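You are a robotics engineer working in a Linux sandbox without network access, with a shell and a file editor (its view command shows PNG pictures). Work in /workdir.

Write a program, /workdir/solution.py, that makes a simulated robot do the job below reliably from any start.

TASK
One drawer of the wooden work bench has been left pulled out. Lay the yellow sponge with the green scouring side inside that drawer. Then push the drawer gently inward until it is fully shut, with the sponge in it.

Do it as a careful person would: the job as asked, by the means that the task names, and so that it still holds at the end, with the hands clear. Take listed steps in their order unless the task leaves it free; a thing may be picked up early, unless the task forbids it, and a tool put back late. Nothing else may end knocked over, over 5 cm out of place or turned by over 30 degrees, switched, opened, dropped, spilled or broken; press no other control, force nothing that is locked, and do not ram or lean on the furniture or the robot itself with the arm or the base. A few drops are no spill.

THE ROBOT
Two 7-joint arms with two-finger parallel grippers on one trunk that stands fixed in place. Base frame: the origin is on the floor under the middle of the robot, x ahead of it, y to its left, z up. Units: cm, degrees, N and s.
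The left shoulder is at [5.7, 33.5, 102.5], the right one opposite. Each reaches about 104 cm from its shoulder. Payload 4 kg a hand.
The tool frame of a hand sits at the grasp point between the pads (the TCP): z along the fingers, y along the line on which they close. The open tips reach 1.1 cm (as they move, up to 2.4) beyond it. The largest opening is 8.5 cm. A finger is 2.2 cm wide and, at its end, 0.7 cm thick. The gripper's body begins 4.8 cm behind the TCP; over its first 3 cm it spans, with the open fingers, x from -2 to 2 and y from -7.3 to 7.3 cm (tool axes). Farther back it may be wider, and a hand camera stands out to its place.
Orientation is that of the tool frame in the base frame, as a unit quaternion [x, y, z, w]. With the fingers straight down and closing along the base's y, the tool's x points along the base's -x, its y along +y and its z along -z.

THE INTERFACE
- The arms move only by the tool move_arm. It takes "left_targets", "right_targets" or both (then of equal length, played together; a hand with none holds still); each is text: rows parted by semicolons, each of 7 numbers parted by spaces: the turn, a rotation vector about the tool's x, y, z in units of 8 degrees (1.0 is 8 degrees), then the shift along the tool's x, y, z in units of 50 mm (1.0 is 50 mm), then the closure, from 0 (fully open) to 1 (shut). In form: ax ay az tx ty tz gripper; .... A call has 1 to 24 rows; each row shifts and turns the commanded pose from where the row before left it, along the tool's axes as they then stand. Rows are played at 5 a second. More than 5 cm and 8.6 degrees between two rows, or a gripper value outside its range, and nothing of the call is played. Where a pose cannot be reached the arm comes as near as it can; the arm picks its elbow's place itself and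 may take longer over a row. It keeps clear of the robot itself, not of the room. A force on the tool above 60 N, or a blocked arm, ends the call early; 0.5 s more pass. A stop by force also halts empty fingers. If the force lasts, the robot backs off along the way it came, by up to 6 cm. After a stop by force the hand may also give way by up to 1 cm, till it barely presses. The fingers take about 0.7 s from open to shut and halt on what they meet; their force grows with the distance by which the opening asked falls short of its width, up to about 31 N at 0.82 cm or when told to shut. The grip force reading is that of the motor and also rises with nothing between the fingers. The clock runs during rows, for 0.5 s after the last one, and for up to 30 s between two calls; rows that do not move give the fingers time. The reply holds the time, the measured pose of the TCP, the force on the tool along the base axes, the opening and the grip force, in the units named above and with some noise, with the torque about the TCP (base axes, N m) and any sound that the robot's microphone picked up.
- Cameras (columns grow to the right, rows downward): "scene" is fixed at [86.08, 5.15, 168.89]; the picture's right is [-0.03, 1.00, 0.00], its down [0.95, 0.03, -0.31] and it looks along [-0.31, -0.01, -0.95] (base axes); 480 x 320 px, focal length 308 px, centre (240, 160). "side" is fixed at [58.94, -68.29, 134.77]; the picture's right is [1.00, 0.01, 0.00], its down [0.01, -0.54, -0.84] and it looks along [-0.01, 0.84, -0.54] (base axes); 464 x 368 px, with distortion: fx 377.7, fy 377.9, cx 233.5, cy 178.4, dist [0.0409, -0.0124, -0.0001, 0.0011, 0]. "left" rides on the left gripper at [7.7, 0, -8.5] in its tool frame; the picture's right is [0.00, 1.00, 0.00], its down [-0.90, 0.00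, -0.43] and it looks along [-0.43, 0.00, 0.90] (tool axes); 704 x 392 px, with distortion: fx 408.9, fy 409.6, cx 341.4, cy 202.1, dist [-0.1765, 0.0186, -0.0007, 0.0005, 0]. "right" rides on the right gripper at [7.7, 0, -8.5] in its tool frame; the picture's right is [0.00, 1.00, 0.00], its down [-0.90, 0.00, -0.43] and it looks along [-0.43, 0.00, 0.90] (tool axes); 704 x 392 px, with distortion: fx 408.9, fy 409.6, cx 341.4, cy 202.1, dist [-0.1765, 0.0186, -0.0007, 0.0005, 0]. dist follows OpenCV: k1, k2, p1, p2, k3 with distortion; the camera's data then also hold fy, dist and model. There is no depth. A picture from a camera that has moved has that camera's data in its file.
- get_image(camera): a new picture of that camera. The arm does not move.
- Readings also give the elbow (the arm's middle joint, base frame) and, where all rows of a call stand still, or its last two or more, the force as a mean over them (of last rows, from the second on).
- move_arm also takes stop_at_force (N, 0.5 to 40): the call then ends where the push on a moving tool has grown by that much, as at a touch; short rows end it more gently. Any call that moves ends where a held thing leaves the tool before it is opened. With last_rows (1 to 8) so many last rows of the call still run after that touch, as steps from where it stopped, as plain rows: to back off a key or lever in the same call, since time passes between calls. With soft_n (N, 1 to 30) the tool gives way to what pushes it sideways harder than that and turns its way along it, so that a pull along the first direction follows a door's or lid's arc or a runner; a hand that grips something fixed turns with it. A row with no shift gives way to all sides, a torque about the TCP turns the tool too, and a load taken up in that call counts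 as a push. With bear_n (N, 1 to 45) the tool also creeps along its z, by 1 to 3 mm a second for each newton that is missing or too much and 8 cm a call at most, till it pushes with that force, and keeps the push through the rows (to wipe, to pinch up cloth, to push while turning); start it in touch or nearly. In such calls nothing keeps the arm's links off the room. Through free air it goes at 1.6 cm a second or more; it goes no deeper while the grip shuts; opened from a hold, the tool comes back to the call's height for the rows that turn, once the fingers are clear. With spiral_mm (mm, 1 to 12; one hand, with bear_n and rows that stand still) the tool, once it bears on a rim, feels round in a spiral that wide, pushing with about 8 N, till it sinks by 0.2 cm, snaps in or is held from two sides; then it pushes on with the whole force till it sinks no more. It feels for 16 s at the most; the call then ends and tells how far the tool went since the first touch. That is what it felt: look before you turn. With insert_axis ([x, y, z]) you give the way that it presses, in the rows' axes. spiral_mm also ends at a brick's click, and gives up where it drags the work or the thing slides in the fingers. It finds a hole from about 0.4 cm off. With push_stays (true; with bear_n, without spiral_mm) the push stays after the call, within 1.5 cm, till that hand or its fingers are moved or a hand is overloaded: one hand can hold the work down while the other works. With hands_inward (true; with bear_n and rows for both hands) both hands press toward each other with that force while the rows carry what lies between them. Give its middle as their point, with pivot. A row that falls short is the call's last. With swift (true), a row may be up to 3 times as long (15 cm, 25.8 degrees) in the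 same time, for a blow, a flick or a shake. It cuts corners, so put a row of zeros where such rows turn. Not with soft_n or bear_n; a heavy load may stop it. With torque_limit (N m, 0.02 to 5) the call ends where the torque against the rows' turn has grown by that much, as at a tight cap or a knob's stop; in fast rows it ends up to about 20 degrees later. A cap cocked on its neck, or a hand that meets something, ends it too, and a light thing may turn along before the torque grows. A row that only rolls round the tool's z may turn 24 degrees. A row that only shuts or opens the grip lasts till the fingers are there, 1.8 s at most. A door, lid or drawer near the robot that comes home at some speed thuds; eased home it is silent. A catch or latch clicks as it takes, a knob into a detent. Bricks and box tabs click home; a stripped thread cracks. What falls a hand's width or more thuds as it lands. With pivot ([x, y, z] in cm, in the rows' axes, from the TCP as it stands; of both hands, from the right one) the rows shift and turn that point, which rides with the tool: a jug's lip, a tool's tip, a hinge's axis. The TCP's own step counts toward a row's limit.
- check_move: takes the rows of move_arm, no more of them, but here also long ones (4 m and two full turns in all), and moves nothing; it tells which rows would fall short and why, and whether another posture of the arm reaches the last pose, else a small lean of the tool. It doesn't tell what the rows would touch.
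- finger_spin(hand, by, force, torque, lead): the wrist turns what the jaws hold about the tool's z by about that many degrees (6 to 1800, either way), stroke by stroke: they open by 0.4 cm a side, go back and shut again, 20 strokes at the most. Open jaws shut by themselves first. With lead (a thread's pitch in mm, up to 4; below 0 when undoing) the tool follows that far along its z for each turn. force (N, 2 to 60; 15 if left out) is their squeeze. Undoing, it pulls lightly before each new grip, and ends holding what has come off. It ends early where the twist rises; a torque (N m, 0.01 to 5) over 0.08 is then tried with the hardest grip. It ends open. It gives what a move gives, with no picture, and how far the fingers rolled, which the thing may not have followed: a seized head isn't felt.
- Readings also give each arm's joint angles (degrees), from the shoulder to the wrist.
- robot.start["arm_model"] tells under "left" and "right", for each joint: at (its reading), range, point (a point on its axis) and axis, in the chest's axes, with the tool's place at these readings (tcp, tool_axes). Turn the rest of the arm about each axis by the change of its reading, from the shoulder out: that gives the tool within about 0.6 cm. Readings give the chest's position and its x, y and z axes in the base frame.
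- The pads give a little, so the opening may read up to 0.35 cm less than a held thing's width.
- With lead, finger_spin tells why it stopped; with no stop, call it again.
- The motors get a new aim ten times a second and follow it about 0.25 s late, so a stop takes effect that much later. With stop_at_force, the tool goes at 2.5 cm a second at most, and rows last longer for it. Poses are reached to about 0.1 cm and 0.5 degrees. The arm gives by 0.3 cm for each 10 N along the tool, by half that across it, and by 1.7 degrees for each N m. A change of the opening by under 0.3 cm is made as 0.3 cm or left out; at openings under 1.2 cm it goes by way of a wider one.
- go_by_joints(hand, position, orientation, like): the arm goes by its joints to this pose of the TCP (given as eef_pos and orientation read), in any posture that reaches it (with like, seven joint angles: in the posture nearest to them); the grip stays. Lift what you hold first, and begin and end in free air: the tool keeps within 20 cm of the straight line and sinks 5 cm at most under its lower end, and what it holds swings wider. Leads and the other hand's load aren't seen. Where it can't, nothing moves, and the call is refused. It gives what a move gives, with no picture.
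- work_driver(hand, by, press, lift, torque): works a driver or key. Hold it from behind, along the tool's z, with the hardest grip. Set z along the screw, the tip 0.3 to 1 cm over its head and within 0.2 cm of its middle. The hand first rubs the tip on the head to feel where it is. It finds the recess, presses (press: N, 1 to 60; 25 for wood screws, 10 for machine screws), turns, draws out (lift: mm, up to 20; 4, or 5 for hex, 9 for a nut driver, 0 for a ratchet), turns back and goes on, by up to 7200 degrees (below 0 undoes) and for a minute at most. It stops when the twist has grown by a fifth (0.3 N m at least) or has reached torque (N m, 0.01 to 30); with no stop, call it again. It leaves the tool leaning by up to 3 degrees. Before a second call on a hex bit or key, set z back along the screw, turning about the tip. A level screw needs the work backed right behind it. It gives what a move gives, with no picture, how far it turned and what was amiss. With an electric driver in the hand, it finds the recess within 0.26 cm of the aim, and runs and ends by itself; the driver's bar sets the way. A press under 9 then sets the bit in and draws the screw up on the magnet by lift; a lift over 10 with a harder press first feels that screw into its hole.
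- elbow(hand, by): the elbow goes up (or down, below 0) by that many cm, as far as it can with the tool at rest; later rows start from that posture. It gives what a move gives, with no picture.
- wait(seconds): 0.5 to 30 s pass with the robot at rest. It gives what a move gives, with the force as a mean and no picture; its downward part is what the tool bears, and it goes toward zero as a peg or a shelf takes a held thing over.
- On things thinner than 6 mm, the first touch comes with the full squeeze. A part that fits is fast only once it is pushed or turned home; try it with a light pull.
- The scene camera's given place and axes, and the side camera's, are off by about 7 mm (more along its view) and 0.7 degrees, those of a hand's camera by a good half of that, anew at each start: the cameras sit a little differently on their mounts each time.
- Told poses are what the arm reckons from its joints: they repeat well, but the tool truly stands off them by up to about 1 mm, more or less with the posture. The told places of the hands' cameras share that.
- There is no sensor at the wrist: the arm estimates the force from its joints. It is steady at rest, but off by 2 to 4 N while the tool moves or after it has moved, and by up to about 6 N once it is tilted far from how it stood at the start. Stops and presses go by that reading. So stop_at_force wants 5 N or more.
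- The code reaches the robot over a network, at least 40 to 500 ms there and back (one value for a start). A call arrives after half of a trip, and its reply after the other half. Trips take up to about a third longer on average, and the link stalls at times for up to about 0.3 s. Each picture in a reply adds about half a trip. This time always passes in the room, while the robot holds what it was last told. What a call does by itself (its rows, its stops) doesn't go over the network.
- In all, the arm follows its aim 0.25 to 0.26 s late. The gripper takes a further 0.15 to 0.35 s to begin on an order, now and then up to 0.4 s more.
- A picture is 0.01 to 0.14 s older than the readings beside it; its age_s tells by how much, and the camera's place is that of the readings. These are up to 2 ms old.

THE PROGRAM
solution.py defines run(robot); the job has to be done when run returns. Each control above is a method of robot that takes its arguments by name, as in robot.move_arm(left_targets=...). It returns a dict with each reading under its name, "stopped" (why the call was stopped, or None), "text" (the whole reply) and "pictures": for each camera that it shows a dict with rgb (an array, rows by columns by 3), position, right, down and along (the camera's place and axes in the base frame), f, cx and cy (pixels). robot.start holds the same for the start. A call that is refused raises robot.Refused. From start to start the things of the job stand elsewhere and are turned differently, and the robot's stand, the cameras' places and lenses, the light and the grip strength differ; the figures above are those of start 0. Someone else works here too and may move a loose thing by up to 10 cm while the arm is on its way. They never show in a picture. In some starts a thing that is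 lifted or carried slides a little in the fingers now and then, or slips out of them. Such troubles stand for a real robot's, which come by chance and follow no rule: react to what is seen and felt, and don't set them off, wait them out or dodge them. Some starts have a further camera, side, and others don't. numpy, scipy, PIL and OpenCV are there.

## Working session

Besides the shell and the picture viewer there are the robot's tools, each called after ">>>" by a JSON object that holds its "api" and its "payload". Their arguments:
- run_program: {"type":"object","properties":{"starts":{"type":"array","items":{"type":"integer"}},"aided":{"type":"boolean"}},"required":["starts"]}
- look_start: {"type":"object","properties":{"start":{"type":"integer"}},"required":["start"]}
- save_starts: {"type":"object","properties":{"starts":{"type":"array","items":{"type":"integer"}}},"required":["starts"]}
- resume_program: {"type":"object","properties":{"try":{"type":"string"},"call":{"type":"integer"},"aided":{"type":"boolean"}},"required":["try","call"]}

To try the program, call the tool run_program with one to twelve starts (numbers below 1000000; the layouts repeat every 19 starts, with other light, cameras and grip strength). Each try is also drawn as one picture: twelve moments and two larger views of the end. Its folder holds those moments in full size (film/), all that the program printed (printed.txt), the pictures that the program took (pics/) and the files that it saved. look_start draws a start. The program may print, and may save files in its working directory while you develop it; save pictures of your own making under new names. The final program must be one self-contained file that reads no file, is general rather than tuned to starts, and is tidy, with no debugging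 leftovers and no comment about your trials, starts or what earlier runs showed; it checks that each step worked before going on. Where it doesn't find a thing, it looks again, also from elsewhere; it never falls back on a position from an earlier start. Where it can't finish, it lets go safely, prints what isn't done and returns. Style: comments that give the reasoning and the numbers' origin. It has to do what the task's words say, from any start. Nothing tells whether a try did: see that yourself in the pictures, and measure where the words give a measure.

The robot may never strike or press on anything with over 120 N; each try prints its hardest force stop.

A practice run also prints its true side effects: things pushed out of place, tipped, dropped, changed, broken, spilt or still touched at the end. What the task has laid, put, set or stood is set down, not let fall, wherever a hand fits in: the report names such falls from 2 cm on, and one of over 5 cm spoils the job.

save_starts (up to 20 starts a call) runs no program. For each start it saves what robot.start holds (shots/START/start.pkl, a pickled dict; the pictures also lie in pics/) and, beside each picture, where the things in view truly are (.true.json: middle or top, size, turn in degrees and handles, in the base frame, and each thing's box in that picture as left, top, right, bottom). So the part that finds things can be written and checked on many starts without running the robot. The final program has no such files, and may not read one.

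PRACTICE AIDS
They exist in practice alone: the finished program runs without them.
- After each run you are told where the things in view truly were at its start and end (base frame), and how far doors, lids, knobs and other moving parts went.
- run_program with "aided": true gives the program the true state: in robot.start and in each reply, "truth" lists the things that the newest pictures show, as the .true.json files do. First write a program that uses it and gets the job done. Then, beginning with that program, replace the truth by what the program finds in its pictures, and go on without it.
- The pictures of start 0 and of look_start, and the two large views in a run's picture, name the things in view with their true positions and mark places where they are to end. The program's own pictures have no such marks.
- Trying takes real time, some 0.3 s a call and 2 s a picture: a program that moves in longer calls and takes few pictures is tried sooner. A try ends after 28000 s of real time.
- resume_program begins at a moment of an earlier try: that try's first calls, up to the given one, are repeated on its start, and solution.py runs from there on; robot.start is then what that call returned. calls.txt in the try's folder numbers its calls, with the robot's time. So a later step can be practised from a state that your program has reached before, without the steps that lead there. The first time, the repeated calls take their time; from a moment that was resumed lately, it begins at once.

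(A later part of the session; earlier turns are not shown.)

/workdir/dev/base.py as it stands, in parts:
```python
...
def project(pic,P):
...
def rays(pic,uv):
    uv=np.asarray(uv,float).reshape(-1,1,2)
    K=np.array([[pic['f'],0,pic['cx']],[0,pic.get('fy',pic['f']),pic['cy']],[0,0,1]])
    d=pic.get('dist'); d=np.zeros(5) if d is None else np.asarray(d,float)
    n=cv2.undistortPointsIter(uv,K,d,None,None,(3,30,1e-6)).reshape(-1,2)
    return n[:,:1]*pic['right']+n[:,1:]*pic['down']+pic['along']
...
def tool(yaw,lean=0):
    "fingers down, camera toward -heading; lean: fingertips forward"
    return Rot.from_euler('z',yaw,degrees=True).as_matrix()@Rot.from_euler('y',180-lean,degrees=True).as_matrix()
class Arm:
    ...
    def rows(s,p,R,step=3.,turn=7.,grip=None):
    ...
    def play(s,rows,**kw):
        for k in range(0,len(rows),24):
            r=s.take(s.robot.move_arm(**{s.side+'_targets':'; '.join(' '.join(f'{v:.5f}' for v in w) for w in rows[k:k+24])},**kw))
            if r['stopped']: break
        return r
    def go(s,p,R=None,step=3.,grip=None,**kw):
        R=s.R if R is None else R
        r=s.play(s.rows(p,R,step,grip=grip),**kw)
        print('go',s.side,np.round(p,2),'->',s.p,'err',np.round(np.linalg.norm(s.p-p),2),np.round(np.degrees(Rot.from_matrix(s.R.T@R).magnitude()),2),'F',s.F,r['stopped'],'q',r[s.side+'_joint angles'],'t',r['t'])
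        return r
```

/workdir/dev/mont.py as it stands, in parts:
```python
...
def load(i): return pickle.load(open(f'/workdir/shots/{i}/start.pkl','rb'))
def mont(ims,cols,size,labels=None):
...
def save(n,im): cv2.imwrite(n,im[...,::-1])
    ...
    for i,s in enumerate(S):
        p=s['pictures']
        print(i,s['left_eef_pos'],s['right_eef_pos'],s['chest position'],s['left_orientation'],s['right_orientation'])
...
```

View /workdir/dev/a.png

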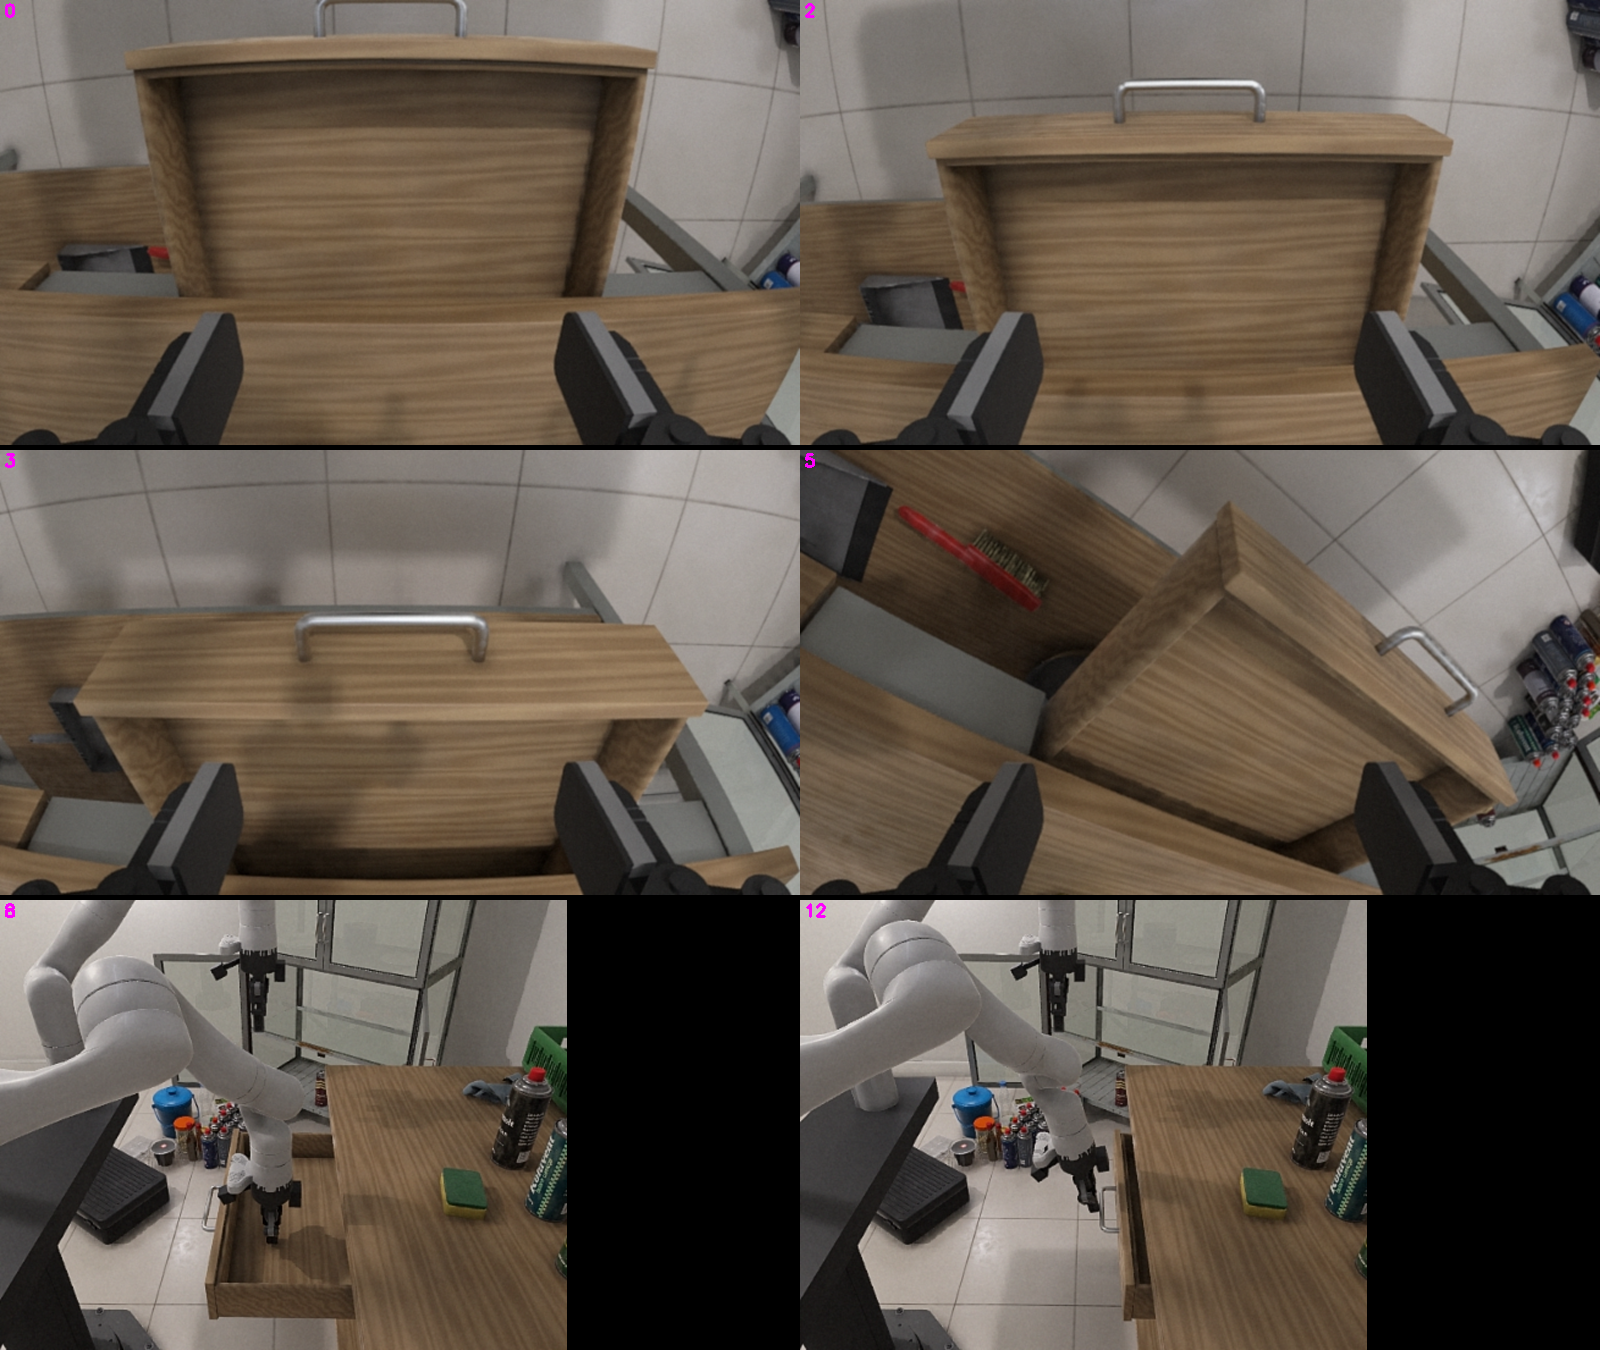

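```bash
cd /workdir; cat > dev/tri.py <<'E'
import sys,pickle; sys.path.insert(0,'/workdir/dev')
from mont import *; from base import *
L=pickle.load(open('/workdir/runs/002_start0/log.pkl','rb'))
off={0:(0,0),2:(800,0),3:(0,450),5:(800,450)}
def tri(**obs):
    A=np.zeros((3,3)); b=np.zeros(3); ls=[]
    for k,uv in obs.items():
        k=int(k[1:]); p=L[k][1]; uv=(np.array(uv)-off[k]+.5)*704/800-.5
        r=rays(p,uv)[0]; r/=np.linalg.norm(r); M=np.eye(3)-np.outer(r,r); A+=M; b+=M@p['position']; ls.append((M,p['position']))
    x=np.linalg.solve(A,b); return np.round(x,2),[round(float(np.linalg.norm(M@(x-o))),2) for M,o in ls]
print('top outer R(-y)',tri(i0=(126,54),i2=(928,143),i3=(76,702),i5=(1243,573)))
print('top outer L',tri(i0=(656,51),i2=(1452,140),i3=(708,702),i5=(1515,803)))
print('bot outer R',tri(i2=(960,116),i3=(128,625),i5=(1230,503)))
print('bot outer L',tri(i2=(1412,113),i3=(654,625)))
print('post R',tri(i0=(320,36),i2=(1120,122),i3=(304,658),i5=(1380,648)))
print('post L',tri(i0=(462,36),i2=(1260,121),i3=(480,659),i5=(1450,712)))
print('bar R',tri(i2=(1120,85),i3=(303,622),i5=(1421,632)))
print('floor corner front R',tri(i0=(188,100),i2=(992,170)))
E
python3 dev/tri.py
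cat > dev/ov.py <<'E'
import sys,pickle; sys.path.insert(0,'/workdir/dev')
from mont import *; from base import *
L=pickle.load(open('/workdir/runs/002_start0/log.pkl','rb'))
def rect(p,z,x0=36,x1=80,y0=-45,y1=50,s=10):
    X,Y=np.meshgrid(np.arange(x0,x1,1/s),np.arange(y0,y1,1/s),indexing='ij')
    uv,ok=project(p,np.stack([X,Y,X*0+z],-1))
    im=cv2.remap(p['rgb'],uv[...,0].astype('f4'),uv[...,1].astype('f4'),cv2.INTER_CUBIC); im[~ok]=0
    im=np.clip(im*1.4,0,255).astype('u1')
    for x in range(40,80,5): cv2.putText(im,str(x),(0,(x-x0)*s+4),0,.4,(255,0,255)); im[(x-x0)*s,20::8]=(255,0,255)
    for y in range(-40,50,10): cv2.putText(im,str(y),((y-y0)*s-8,12),0,.4,(255,0,255)); im[15::8,(y-y0)*s]=(255,0,255)
    return im
s=load(0)['pictures']
save('/workdir/dev/a.png',mont([rect(L[0][1],73),rect(L[2][1],73),rect(L[0][1],78),rect(s['left'],78),rect(s['right'],73),rect(s['left'],73)],2,(950,440)))
E
python3 dev/ov.py
```

```text
top outer R(-y) (array([ 45.99, -20.21,  73.55]), [0.17, 0.05, 0.14, 0.26])
top outer L (array([45.82, 22.72, 73.5 ]), [0.03, 0.01, 0.03, 0.05])
bot outer R (array([ 45.66, -20.54,  65.  ]), [0.61, 0.6, 0.08])
bot outer L (array([45.58, 22.92, 64.55]), [0.32, 0.32])
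post R (array([45.67, -4.81, 68.99]), [0.09, 0.13, 0.2, 0.39])
post L (array([45.57,  7.26, 69.15]), [0.16, 0.11, 0.17, 0.41])
bar R (array([42.32, -4.47, 69.72]), [0.22, 0.14, 0.34])
floor corner front R (array([ 51.82, -19.73,  63.22]), [0.18, 0.18])
```

View /workdir/dev/a.png

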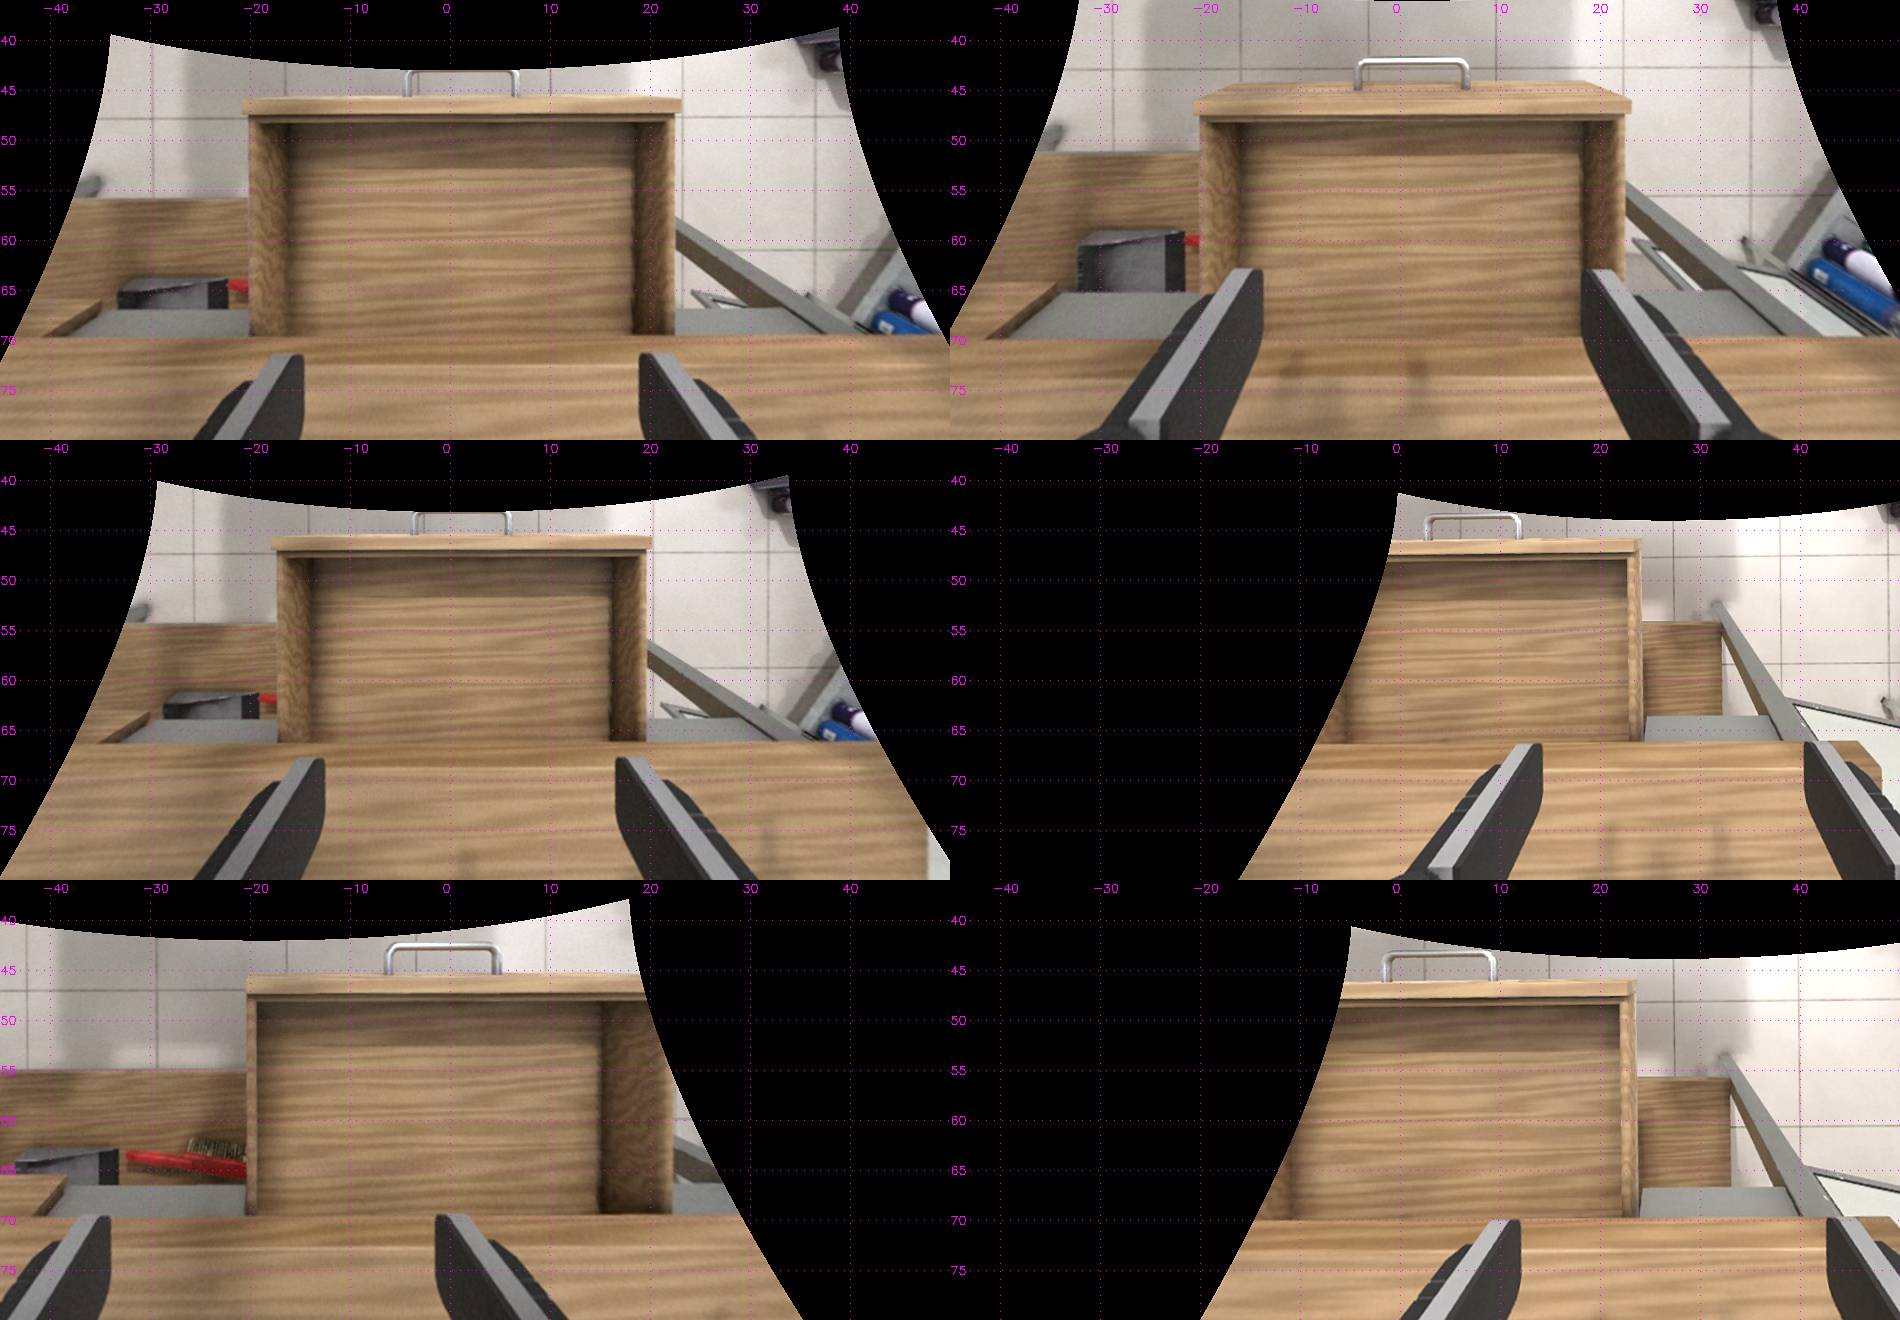

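```bash
cd /workdir; cat dev/base.py > solution.py; cat >> solution.py <<'E'
import pickle
def run(robot):
    a=Arm(robot,'right'); log=[]
    def snap(*c):
        for n in c:
            r=robot.get_image(camera=n); log.append((n,r['pictures'][n],a.p,a.R))
            print('   truth',[(t['centre'],t['corners']) for t in r['truth'] if t['name']=='sponge'])
    fmt=lambda rows:'; '.join(' '.join(f'{v:.5f}' for v in w) for w in rows)
    for p,R in [([89,-5,80],tool(0,0)),([60,-5,90],tool(120,0)),([60,-5,90],tool(0,0)),([24,-5,70],tool(0,25))]:
        r=robot.check_move(right_targets=fmt(a.rows(p,R,step=20,turn=60))); print(r)
    a.go([59,-30,104],tool(0,0)); snap('side')
    a.go([59,-30,104],tool(-90,0)); snap('side')
    a.go([59,-30,104],tool(-90,0),grip=1); a.play([[0]*6+[1]]*3); snap('side')
    a.go([70,-12,102],tool(18,10),grip=0); snap('right')
    a.go([76,-10,100],tool(18,15)); snap('right')
    R=tool(10,38)
    a.go([84,-6.5,92],R,grip=0.45); snap('right')
    a.go([88.5,-5.8,86],R); snap('right','side'); print(a.r['right_grip_width'])
    r=a.go([88.5,-5.8,81],R,step=0.3,stop_at_force=5); snap('right','side')
    print(robot.wait(seconds=0.5)['right_ft_force'])
    a.go(a.p+[-5,0,0],step=0.6); snap('right','side')
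    a.go(a.p+[-6,-4,0],tool(-20,38),step=0.6); snap('right','side')
    a.go(a.p+[0,0,6],grip=0.45); snap('right','side')
    pickle.dump(log,open('log.pkl','wb'))
E
```

```text
(no output)
```

>>> {"api": "run_program", "payload": {"starts": [0], "aided": true}}

```text
start 0: the program ran to its end; ended at 37 s after 33 calls; force stops 0; side effects: none; picture: runs/003_start0/film.png
truly, at the start (base frame, cm): sponge middle [89.8, -5.6, 79.6]; inside of the left bench drawer top [63.0, 1.0, 65.7], turned 0.0 degrees; left bench drawer middle [64.4, 1.0, 67.2], slid to 25.0 (shut 0.0, open 32.0)
truly, at the end (base frame, cm): sponge middle [85.1, -5.8, 81.3]; inside of the left bench drawer top [63.0, 1.0, 65.7], turned 0.0 degrees; left bench drawer middle [64.4, 1.0, 67.2], slid to 25.0 (shut 0.0, open 32.0); gas can with the chequered stripes middle [103.7, -7.6, 87.5], turned -95.0 degrees; gas can with the fir tree middle [102.7, -20.6, 87.5], turned -92.0 degrees; gas can with the hills middle [102.7, 6.1, 87.5], turned -104.0 degrees; valve cap middle [102.7, 6.1, 97.0], turned -104.0 degrees; gas can with the burner ring middle [116.7, -19.6, 87.5], turned -57.0 degrees; gas can with the squares middle [116.0, 4.5, 87.5], turned -115.0 degrees; valve cap middle [116.7, -19.6, 97.0], turned -57.0 degrees
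truly, parts that move: left bench drawer slides from 0 (shut) to 320 (open) mm: 250 at the start, 250 to 250 on the way, 250 at the end
 0.06 0.4 F [ 0.  -1.8 -0.5] None q [9.7, 58.9, -42.0, 27.8, 37.9, 84.4, 169.7] t 16.3
   truth [([89.8, -5.6, 79.6], [[87.7, -0.6, 78.3], [86.0, -9.4, 79.7], [91.9, -10.6, 78.3], [93.6, -1.8, 78.3]])]
go right [84.  -6.5 92. ] -> [84.02 -6.59 92.01] err 0.09 0.37 F [ 0.2 -2.3  0.3] None q [7.6, 58.7, -36.0, 55.5, 57.3, 42.2, 137.9] t 18.4
   truth [([89.8, -5.6, 79.6], [[87.7, -0.6, 78.3], [86.0, -9.4, 79.7], [91.9, -10.6, 78.3], [93.6, -1.8, 78.3]])]
go right [88.5 -5.8 86. ] -> [88.42 -5.77 86.11] err 0.14 0.18 F [ 1.1 -2.1  1.8] None q [10.3, 69.2, -36.1, 41.9, 56.6, 42.9, 144.1] t 20.2
   truth [([89.8, -5.6, 79.6], [[87.7, -0.6, 78.3], [86.0, -9.4, 79.7], [91.9, -10.6, 78.3], [93.6, -1.8, 78.3]])]
   truth [([89.8, -5.6, 79.6], [[87.7, -0.6, 78.3], [86.0, -9.4, 79.7], [91.9, -10.6, 78.3], [93.6, -1.8, 78.3]])]
4.73
go right [88.5 -5.8 81. ] -> [88.64 -5.7  82.72] err 1.73 0.35 F [ 0.9 -1.1  4.5] stopped in row 17 (right hand): the force on the tool changed by as much as was asked; the commanded pose now lies on the row's line, as far along as the tool got q [10.4, 71.5, -34.4, 42.8, 57.4, 39.2, 142.0] t 25.0
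   truth [([89.8, -5.6, 79.6], [[87.7, -0.6, 79.6], [86.0, -9.4, 78.4], [91.9, -10.6, 79.7], [93.6, -1.7, 79.9]])]
   truth [([89.8, -5.6, 79.6], [[87.7, -0.6, 79.6], [86.0, -9.4, 78.4], [91.9, -10.6, 79.7], [93.6, -1.7, 79.9]])]
[0.8, -1.2, 4.4]
go right [83.64 -5.7  82.72] -> [83.72 -5.78 82.86] err 0.18 0.52 F [ 0.3 -1.7  3.9] None q [10.5, 63.6, -27.9, 60.1, 61.8, 31.7, 128.1] t 29.6
   truth [([86.8, -5.8, 81.1], [[85.3, -0.5, 80.5], [83.6, -9.5, 79.0], [88.3, -11.1, 81.7], [89.9, -2.2, 83.2]])]
   truth [([86.8, -5.8, 81.1], [[85.3, -0.5, 80.5], [83.6, -9.5, 79.0], [88.3, -11.1, 81.7], [89.9, -2.2, 83.2]])]
go right [77.72 -9.78 82.86] -> [77.59 -9.72 82.41] err 0.47 0.84 F [ 0.3 -1.9 -0.2] None q [22.6, 59.0, -13.2, 66.0, 60.1, 44.3, 92.3] t 34.3
   truth [([85.1, -5.8, 81.3], [[84.7, -0.9, 83.2], [82.5, -10.0, 83.1], [85.5, -10.7, 79.3], [87.7, -1.6, 79.4]])]
   truth [([85.1, -5.8, 81.3], [[84.7, -0.9, 83.2], [82.5, -10.0, 83.1], [85.5, -10.7, 79.3], [87.7, -1.6, 79.4]])]
go right [77.59 -9.72 88.41] -> [77.57 -9.66 88.41] err 0.06 0.11 F [ 1. -2. -1.] None q [21.4, 54.6, -16.2, 63.8, 56.5, 49.7, 98.6] t 36.1
   truth [([85.1, -5.8, 81.3], [[84.7, -0.9, 83.2], [82.5, -10.0, 83.1], [85.5, -10.7, 79.3], [87.7, -1.6, 79.4]])]
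   truth [([85.1, -5.8, 81.3], [[84.7, -0.9, 83.2], [82.5, -10.0, 83.1], [85.5, -10.7, 79.3], [87.7, -1.6, 79.4]])]
```

```bash
cd /workdir; head -4 runs/003_start0/printed.txt | cut -c1-900; python3 - <<'E'
import sys,pickle; sys.path.insert(0,'/workdir/dev')
from mont import *
L=pickle.load(open('runs/003_start0/log.pkl','rb'))
ks=(3,4,5,6,8,10,12,14)
ims=[L[k][1]['rgb'] for k in ks]+[L[k][1]['rgb'][120:300,220:464] for k in (7,9,11,13)]
save('dev/a.png',mont(ims,4,(480,290)))
E
```

```text
{'stopped': None, 'text': 'right hand would fall short: row 2, 3 (row 2: joint 4 at its end (1 is at the shoulder); short by 2.7 cm and 0.0 degrees; no clear posture reaches the last pose from here)', 'right hand would fall short': 'row 2, 3 (row 2: joint 4 at its end (1 is at the shoulder); short by 2.7 cm and 0.0 degrees; no clear posture reaches the last pose from here)', 'truth': [{'name': 'sponge', 'centre': [89.8, -5.6, 79.6], 'corners': [[87.7, -0.6, 78.3], [86.0, -9.4, 79.7], [91.9, -10.6, 78.3], [93.6, -1.8, 78.3]], 'top_z': 81.2}, {'name': 'inside of the left bench drawer', 'top': [63.0, 1.0, 65.7], 'size': [26.0, 38.0], 'yaw': 0.0}, {'name': 'left bench drawer', 'centre': [64.4, 1.0, 67.2], 'handles': [[42.8, 1.0, 69.0]], 'moves': 'slides', 'axis': [-1.0, 0.0, 0.0], 'now': 25.0, 'shut_open': [0.0, 32.0]}], 'pictures': {}}
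{'stopped': None, 'text': 'right hand would fall short: row 2, 3 (row 2: joint 6, 7 at its end (1 is at the shoulder); short by 2.2 cm and 14.0 degrees; another posture of the arm reaches the last pose)', 'right hand would fall short': 'row 2, 3 (row 2: joint 6, 7 at its end (1 is at the shoulder); short by 2.2 cm and 14.0 degrees; another posture of the arm reaches the last pose)', 'truth': [{'name': 'sponge', 'centre': [89.8, -5.6, 79.6], 'corners': [[87.7, -0.6, 78.3], [86.0, -9.4, 79.7], [91.9, -10.6, 78.3], [93.6, -1.8, 78.3]], 'top_z': 81.2}, {'name': 'inside of the left bench drawer', 'top': [63.0, 1.0, 65.7], 'size': [26.0, 38.0], 'yaw': 0.0}, {'name': 'left bench drawer', 'centre': [64.4, 1.0, 67.2], 'handles': [[42.8, 1.0, 69.0]], 'moves': 'slides', 'axis': [-1.0, 0.0, 0.0], 'now': 25.0, 'shut_open': [0.0, 32.0]}], 'pictures': {}}
{'stopped': None, 'text': 'every row is in reach', 'every row is in reach': '', 'truth': [{'name': 'sponge', 'centre': [89.8, -5.6, 79.6], 'corners': [[87.7, -0.6, 78.3], [86.0, -9.4, 79.7], [91.9, -10.6, 78.3], [93.6, -1.8, 78.3]], 'top_z': 81.2}, {'name': 'inside of the left bench drawer', 'top': [63.0, 1.0, 65.7], 'size': [26.0, 38.0], 'yaw': 0.0}, {'name': 'left bench drawer', 'centre': [64.4, 1.0, 67.2], 'handles': [[42.8, 1.0, 69.0]], 'moves': 'slides', 'axis': [-1.0, 0.0, 0.0], 'now': 25.0, 'shut_open': [0.0, 32.0]}], 'pictures': {}}
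{'stopped': None, 'text': "right hand would fall short: row 3 (row 3: the arm would meet the robot's body; short by 0.8 cm and 0.0 degrees; no clear posture reaches the last pose from here; it does with the tool turned by [-10.0, 11.0, -4.0] degrees about the base axes)", 'right hand would fall short': "row 3 (row 3: the arm would meet the robot's body; short by 0.8 cm and 0.0 degrees; no clear posture reaches the last pose from here; it does with the tool turned by [-10.0, 11.0, -4.0] degrees about the base axes)", 'truth': [{'name': 'sponge', 'centre': [89.8, -5.6, 79.6], 'corners': [[87.7, -0.6, 78.3], [86.0, -9.4, 79.7], [91.9, -10.6, 78.3], [93.6, -1.8, 78.3]], 'top_z': 81.2}, {'name': 'inside of the left bench drawer', 'top': [63.0, 1.0, 65.7], 'size': [26.0, 38.0], 'yaw': 0.0}, {'name': 'left bench drawer', 'centre': [64.4, 1.0, 67.2], 'handles': [[42.8, 1.0, 69.0]], 'moves': 'sli
```

View /workdir/dev/a.png

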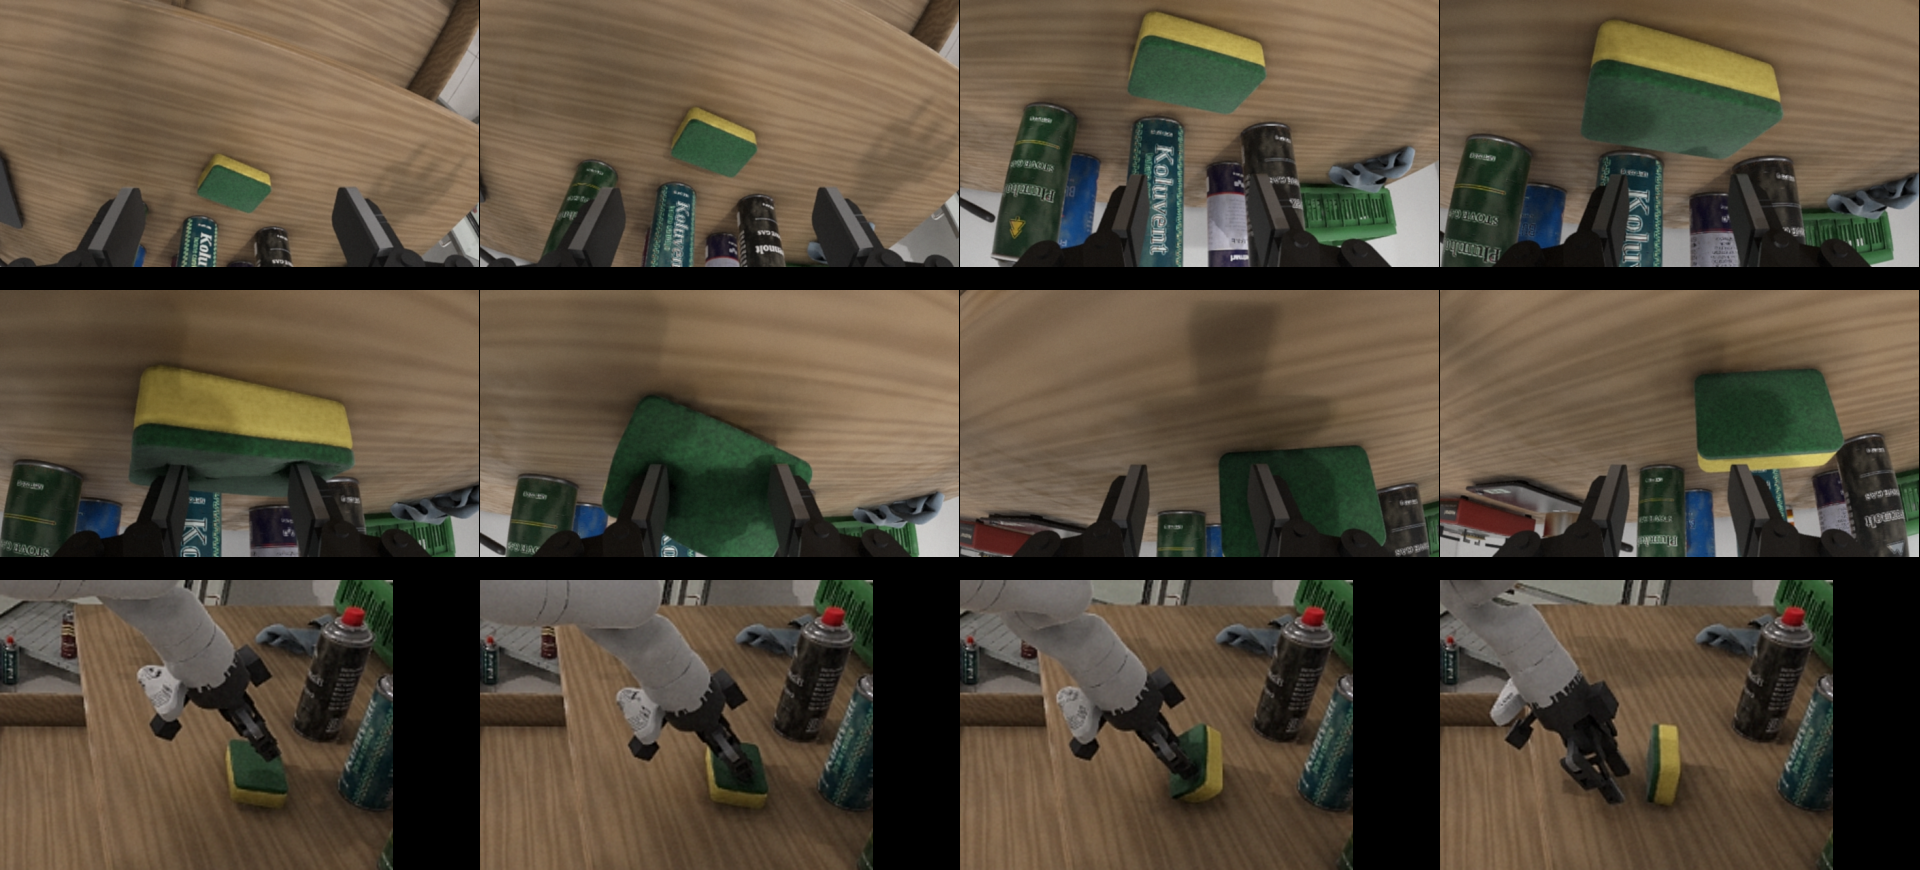

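```bash
cd /workdir; cat dev/base.py > solution.py; cat >> solution.py <<'E'
import pickle
def run(robot):
    a=Arm(robot,'right'); log=[]
    def sp():
        r=robot.get_image(camera='side'); log.append(('side',r['pictures']['side'],a.p,a.R))
        t=[t for t in r['truth'] if t['name']=='sponge'][0]
        c=np.array(t['corners'])[:,:2]; e=sorted([c[(k+1)%4]-c[k] for k in range(4)],key=lambda v:-np.linalg.norm(v))[0]
        yaw=np.degrees(np.arctan2(e[1],e[0]))%180
        print('   truth',t['centre'],t['top_z'],round(yaw,1)); return np.array(t['centre']),yaw
    def drag(inside,depth,dist,lean=38,turn=0):
        c,yaw=sp(); h=yaw-90; R=tool(h,lean); f=np.array([np.cos(np.radians(h)),np.sin(np.radians(h)),0])
        corner=c+f*(3-inside); corner[2]=81.2-depth
        p=corner-R@[1.1,0,2.1]
        a.go(p+[-2,0,6],R,grip=0.45); a.go(p+[0,0,2],R); a.go(p,R,step=.4); sp()
        a.go(p-f*dist,tool(h+turn,lean),step=.6); sp(); a.go(a.p+[0,0,5]); sp()
    a.go([72,-10,100],tool(5,25))
    drag(0.8,0.6,4)
    drag(0.8,0.3,3)
    drag(-1.2,1.2,4)
    drag(-0.6,1.0,4,turn=-25)
    # grasp stiffness
    c,yaw=sp(); R=tool(yaw-180 if yaw>120 else yaw,25)
    a.go(a.p+[0,0,5],grip=0); a.go([60,-5,95],tool(30,10)); a.go(c+[0,0,10],R); a.go([c[0],c[1],80.6],R,step=1)
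    for g in (.25,.3,.35,.4,.45,.5,.6):
        a.grip=g; r=a.play([[0]*6+[g]]*3); print('grip',g,r['right_grip_width'],r['right_grasp_force'],a.F)
    sp(); log.append(('right',robot.get_image(camera='right')['pictures']['right'],a.p,a.R))
    a.go(a.p+[0,0,4]); sp(); log.append(('right',robot.get_image(camera='right')['pictures']['right'],a.p,a.R))
    pickle.dump(log,open('log.pkl','wb'))
E
```

```text
(no output)
```

>>> {"api": "run_program", "payload": {"starts": [0], "aided": true}}

```text
start 0: the program ran to its end; ended at 66 s after 54 calls; force stops 0; side effects: none; picture: runs/004_start0/film.png
truly, at the start (base frame, cm): sponge middle [89.8, -5.6, 79.6]; inside of the left bench drawer top [63.0, 1.0, 65.7], turned 0.0 degrees; left bench drawer middle [64.4, 1.0, 67.2], slid to 25.0 (shut 0.0, open 32.0)
truly, at the end (base frame, cm): sponge middle [77.4, -1.2, 79.6]; inside of the left bench drawer top [63.0, 1.0, 65.7], turned 0.0 degrees; left bench drawer middle [64.4, 1.0, 67.2], slid to 25.0 (shut 0.0, open 32.0); gas can with the hills middle [102.7, 6.1, 87.5], turned -104.0 degrees; gas can with the chequered stripes middle [103.7, -7.6, 87.5], turned -95.0 degrees; valve cap middle [102.7, 6.1, 97.0], turned -104.0 degrees; gas can with the fir tree middle [102.7, -20.6, 87.5], turned -92.0 degrees; gas can with the squares middle [116.0, 4.5, 87.5], turned -115.0 degrees
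truly, parts that move: left bench drawer slides from 0 (shut) to 320 (open) mm: 250 at the start, 250 to 250 on the way, 250 at the end
5.0, 44.3, 56.7, 121.8] t 25.9
go right [87.94 -5.3  82.33] -> [88.02 -5.19 82.37] err 0.15 0.2 F [ 1.5 -2.2  0. ] None q [24.9, 76.1, -12.1, 25.7, 44.5, 54.7, 121.0] t 28.4
   truth [84.3, -4.3, 79.6] 81.2 74.6
go right [84.08 -4.24 82.33] -> [84.1  -4.38 82.39] err 0.15 0.25 F [ 1.  -0.6  0.6] None q [26.4, 69.0, -9.4, 41.8, 46.7, 49.0, 111.8] t 30.9
   truth [80.8, -3.4, 79.6] 81.2 74.6
go right [84.1  -4.38 87.39] -> [84.02 -4.4  87.29] err 0.13 0.16 F [ 0.8 -2.3  1.2] None q [26.0, 65.9, -11.0, 39.7, 45.2, 53.5, 115.7] t 32.6
   truth [80.7, -3.4, 79.6] 81.2 74.6
   truth [80.7, -3.4, 79.6] 81.2 74.6
go right [81.76 -4.24 88.53] -> [81.78 -4.27 88.53] err 0.03 0.19 F [ 1.4 -0.6  1.4] None q [27.1, 61.5, -9.7, 47.4, 46.3, 51.3, 111.4] t 34.3
go right [83.76 -4.24 84.53] -> [83.79 -4.24 84.48] err 0.06 0.08 F [ 1.7 -1.3  0.8] None q [26.7, 67.3, -9.6, 41.7, 46.2, 50.7, 112.6] t 35.7
go right [83.76 -4.24 82.53] -> [83.77 -4.17 82.59] err 0.09 0.08 F [-0.2 -1.8  2.6] None q [26.9, 68.6, -8.9, 42.3, 46.7, 49.1, 111.1] t 38.1
   truth [80.7, -3.4, 79.6] 81.2 74.6
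go right [79.9  -3.18 82.53] -> [79.9  -3.16 82.59] err 0.06 0.12 F [1.  1.6 1.8] None q [34.8, 80.3, -4.2, 14.5, 41.9, 77.7, 98.0] t 40.6
   truth [77.5, -1.2, 79.6] 81.2 50.4
go right [79.9  -3.16 87.59] -> [79.85 -3.15 87.45] err 0.15 0.18 F [ 0.5 -0.9  1.8] None q [35.1, 79.8, -4.3, 6.8, 41.1, 84.1, 103.4] t 42.3
   truth [77.4, -1.2, 79.6] 81.2 49.5
   truth [77.4, -1.2, 79.6] 81.2 49.5
go right [79.85 -3.15 92.45] -> [79.73 -3.34 90.79] err 1.68 0.38 F [ 1.   0.8 -1.7] None q [35.2, 79.2, -0.5, 2.1, 37.2, 87.8, 106.8] t 45.1
go right [60 -5 95] -> [59.96 -4.94 95.09] err 0.12 0.42 F [ 2.7 -0.4  0.1] None q [9.4, 42.2, -34.7, 70.5, 25.6, 64.2, 165.7] t 48.5
go right [77.4 -1.2 89.6] -> [74.54 -1.93 90.47] err 3.08 4.41 F [ 1.1 -1.1  2.6] None q [0.5, 80.0, -101.0, 49.0, 90.9, 82.5, 175.4] t 51.1
go right [77.4 -1.2 80.6] -> [74.88 -2.1  89.47] err 9.26 4.55 F [ 0.7 -1.6 -0.4] None q [0.3, 80.4, -99.6, 49.0, 90.3, 81.2, 175.7] t 52.2
grip 0.25 6.44 0.2 [ 0.2 -1.5  0.3]
grip 0.3 5.92 0.0 [ 0.2 -1.4  0.4]
grip 0.35 5.53 0.0 [ 0.3 -1.4  0.4]
grip 0.4 5.12 0.2 [ 0.3 -1.5  0.4]
grip 0.45 4.73 0.0 [ 0.2 -1.5  0.4]
grip 0.5 4.23 0.2 [ 0.2 -1.5  0.4]
grip 0.6 3.43 0.0 [ 0.3 -1.4  0.4]
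   truth [77.4, -1.2, 79.6] 81.2 49.5
go right [74.84 -2.03 93.47] -> [74.84 -2.2  90.38] err 3.09 0.75 F [ 2.3 -0.9  0.5] None q [-0.2, 79.7, -99.7, 49.6, 89.9, 81.1, 174.9] t 65.6
   truth [77.4, -1.2, 79.6] 81.2 49.5
```

```bash
cd /workdir; cut -c1-110 runs/004_start0/printed.txt; python3 - <<'E'
import sys,pickle; sys.path.insert(0,'/workdir/dev')
from mont import *; from base import *
L=pickle.load(open('runs/003_start0/log.pkl','rb'))
ims=[]
for k,ax in ((0,0),(1,1),(2,1)):
    _,p,tp,R=L[k]; s=18
    Z,A=np.meshgrid(np.arange(-36,5,1/s),np.arange(-13,13,1/s),indexing='ij')
    P=np.zeros(Z.shape+(3,)); P[...,2]=Z; P[...,ax]=A
    uv,ok=project(p,tp+P@R.T)
    im=cv2.remap(p['rgb'],uv[...,0].astype('f4'),uv[...,1].astype('f4'),cv2.INTER_CUBIC); im=np.clip(255*(im/255)**.6,0,255).astype('u1')
    for z in range(-35,5,5): cv2.putText(im,str(z),(0,(z+36)*s+4),0,.5,(255,0,255)); im[(z+36)*s,20::4]=(255,0,255)
    for y in range(-10,12,5): cv2.putText(im,str(y),((y+13)*s-8,12),0,.5,(255,0,255)); im[15::4,(y+13)*s]=(255,0,255)
    ims.append(im)
save('dev/a.png',np.hstack(ims))
E
```

```text
go right [ 72 -10 100] -> [ 72.11  -9.98 100.01] err 0.11 0.24 F [ 0.5  0.6 -0.1] None q [4.2, 45.4, -41.0, 61
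   truth [89.8, -5.6, 79.6] 81.2 79.1
go right [89.54 -5.94 88.93] -> [89.49 -5.93 89.01] err 0.09 0.2 F [ 0.1 -0.7  0.4] None q [21.6, 74.4, -26.7,
go right [91.54 -5.94 84.93] -> [91.33 -5.97 84.96] err 0.22 0.34 F [ 0.2 -2.6  0.8] None q [24.3, 84.5, -27.5
go right [91.54 -5.94 82.93] -> [91.47 -5.91 83.59] err 0.66 0.4 F [-1.4 -2.5 -0.3] None q [24.5, 85.6, -18.2,
   truth [89.8, -5.6, 79.6] 81.2 79.1
go right [87.61 -5.18 82.93] -> [87.63 -5.24 83.09] err 0.17 0.17 F [ 2.5 -0.5  1.6] None q [23.0, 72.5, -14.1
   truth [87.3, -5.1, 79.6] 81.2 74.4
go right [87.63 -5.24 88.09] -> [87.6  -5.29 87.87] err 0.23 0.28 F [ 0.1 -1.7 -0.7] None q [22.9, 70.0, -15.7
   truth [87.1, -5.1, 79.6] 81.2 74.4
   truth [87.1, -5.1, 79.6] 81.2 74.4
go right [86.81 -5.58 89.23] -> [86.81 -5.54 89.22] err 0.04 0.5 F [ 0.5 -1.8  2.3] None q [24.5, 69.2, -13.7,
go right [88.81 -5.58 85.23] -> [88.8  -5.56 85.24] err 0.02 0.56 F [ 2.8 -0.3  0.3] None q [25.0, 77.8, -14.5
go right [88.81 -5.58 83.23] -> [88.85 -5.55 83.23] err 0.05 0.12 F [-1.4 -0.7  3. ] None q [24.8, 77.9, -13.5
   truth [87.1, -5.1, 79.6] 81.2 74.6
go right [85.92 -4.77 83.23] -> [85.88 -4.75 83.23] err 0.04 0.19 F [ 0.7 -1.2  0.2] None q [25.6, 71.4, -11.1
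   truth [84.3, -4.3, 79.6] 81.2 74.6
go right [85.88 -4.75 88.23] -> [85.86 -4.73 88.1 ] err 0.13 0.38 F [ 0.7 -1.8  0.1] None q [25.6, 68.8, -12.3
   truth [84.3, -4.3, 79.6] 81.2 74.6
   truth [84.3, -4.3, 79.6] 81.2 74.6
go right [85.94 -5.3  88.33] -> [85.97 -5.36 88.45] err 0.13 0.32 F [ 2.7 -1.9  0.4] None q [24.7, 67.9, -12.8
go right [87.94 -5.3  84.33] -> [87.89 -5.35 84.32] err 0.07 0.41 F [ 0.5 -0.1 -0.2] None q [25.0, 74.8, -12.5
go right [87.94 -5.3  82.33] -> [88.02 -5.19 82.37] err 0.15 0.2 F [ 1.5 -2.2  0. ] None q [24.9, 76.1, -12.1,
   truth [84.3, -4.3, 79.6] 81.2 74.6
go right [84.08 -4.24 82.33] -> [84.1  -4.38 82.39] err 0.15 0.25 F [ 1.  -0.6  0.6] None q [26.4, 69.0, -9.4,
   truth [80.8, -3.4, 79.6] 81.2 74.6
go right [84.1  -4.38 87.39] -> [84.02 -4.4  87.29] err 0.13 0.16 F [ 0.8 -2.3  1.2] None q [26.0, 65.9, -11.0
   truth [80.7, -3.4, 79.6] 81.2 74.6
   truth [80.7, -3.4, 79.6] 81.2 74.6
go right [81.76 -4.24 88.53] -> [81.78 -4.27 88.53] err 0.03 0.19 F [ 1.4 -0.6  1.4] None q [27.1, 61.5, -9.7,
go right [83.76 -4.24 84.53] -> [83.79 -4.24 84.48] err 0.06 0.08 F [ 1.7 -1.3  0.8] None q [26.7, 67.3, -9.6,
go right [83.76 -4.24 82.53] -> [83.77 -4.17 82.59] err 0.09 0.08 F [-0.2 -1.8  2.6] None q [26.9, 68.6, -8.9,
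   truth [80.7, -3.4, 79.6] 81.2 74.6
go right [79.9  -3.18 82.53] -> [79.9  -3.16 82.59] err 0.06 0.12 F [1.  1.6 1.8] None q [34.8, 80.3, -4.2, 14
   truth [77.5, -1.2, 79.6] 81.2 50.4
go right [79.9  -3.16 87.59] -> [79.85 -3.15 87.45] err 0.15 0.18 F [ 0.5 -0.9  1.8] None q [35.1, 79.8, -4.3,
   truth [77.4, -1.2, 79.6] 81.2 49.5
   truth [77.4, -1.2, 79.6] 81.2 49.5
go right [79.85 -3.15 92.45] -> [79.73 -3.34 90.79] err 1.68 0.38 F [ 1.   0.8 -1.7] None q [35.2, 79.2, -0.5,
go right [60 -5 95] -> [59.96 -4.94 95.09] err 0.12 0.42 F [ 2.7 -0.4  0.1] None q [9.4, 42.2, -34.7, 70.5, 25
go right [77.4 -1.2 89.6] -> [74.54 -1.93 90.47] err 3.08 4.41 F [ 1.1 -1.1  2.6] None q [0.5, 80.0, -101.0, 4
go right [77.4 -1.2 80.6] -> [74.88 -2.1  89.47] err 9.26 4.55 F [ 0.7 -1.6 -0.4] None q [0.3, 80.4, -99.6, 49
grip 0.25 6.44 0.2 [ 0.2 -1.5  0.3]
grip 0.3 5.92 0.0 [ 0.2 -1.4  0.4]
grip 0.35 5.53 0.0 [ 0.3 -1.4  0.4]
grip 0.4 5.12 0.2 [ 0.3 -1.5  0.4]
grip 0.45 4.73 0.0 [ 0.2 -1.5  0.4]
grip 0.5 4.23 0.2 [ 0.2 -1.5  0.4]
grip 0.6 3.43 0.0 [ 0.3 -1.4  0.4]
   truth [77.4, -1.2, 79.6] 81.2 49.5
go right [74.84 -2.03 93.47] -> [74.84 -2.2  90.38] err 3.09 0.75 F [ 2.3 -0.9  0.5] None q [-0.2, 79.7, -99.7
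   truth [77.4, -1.2, 79.6] 81.2 49.5
```

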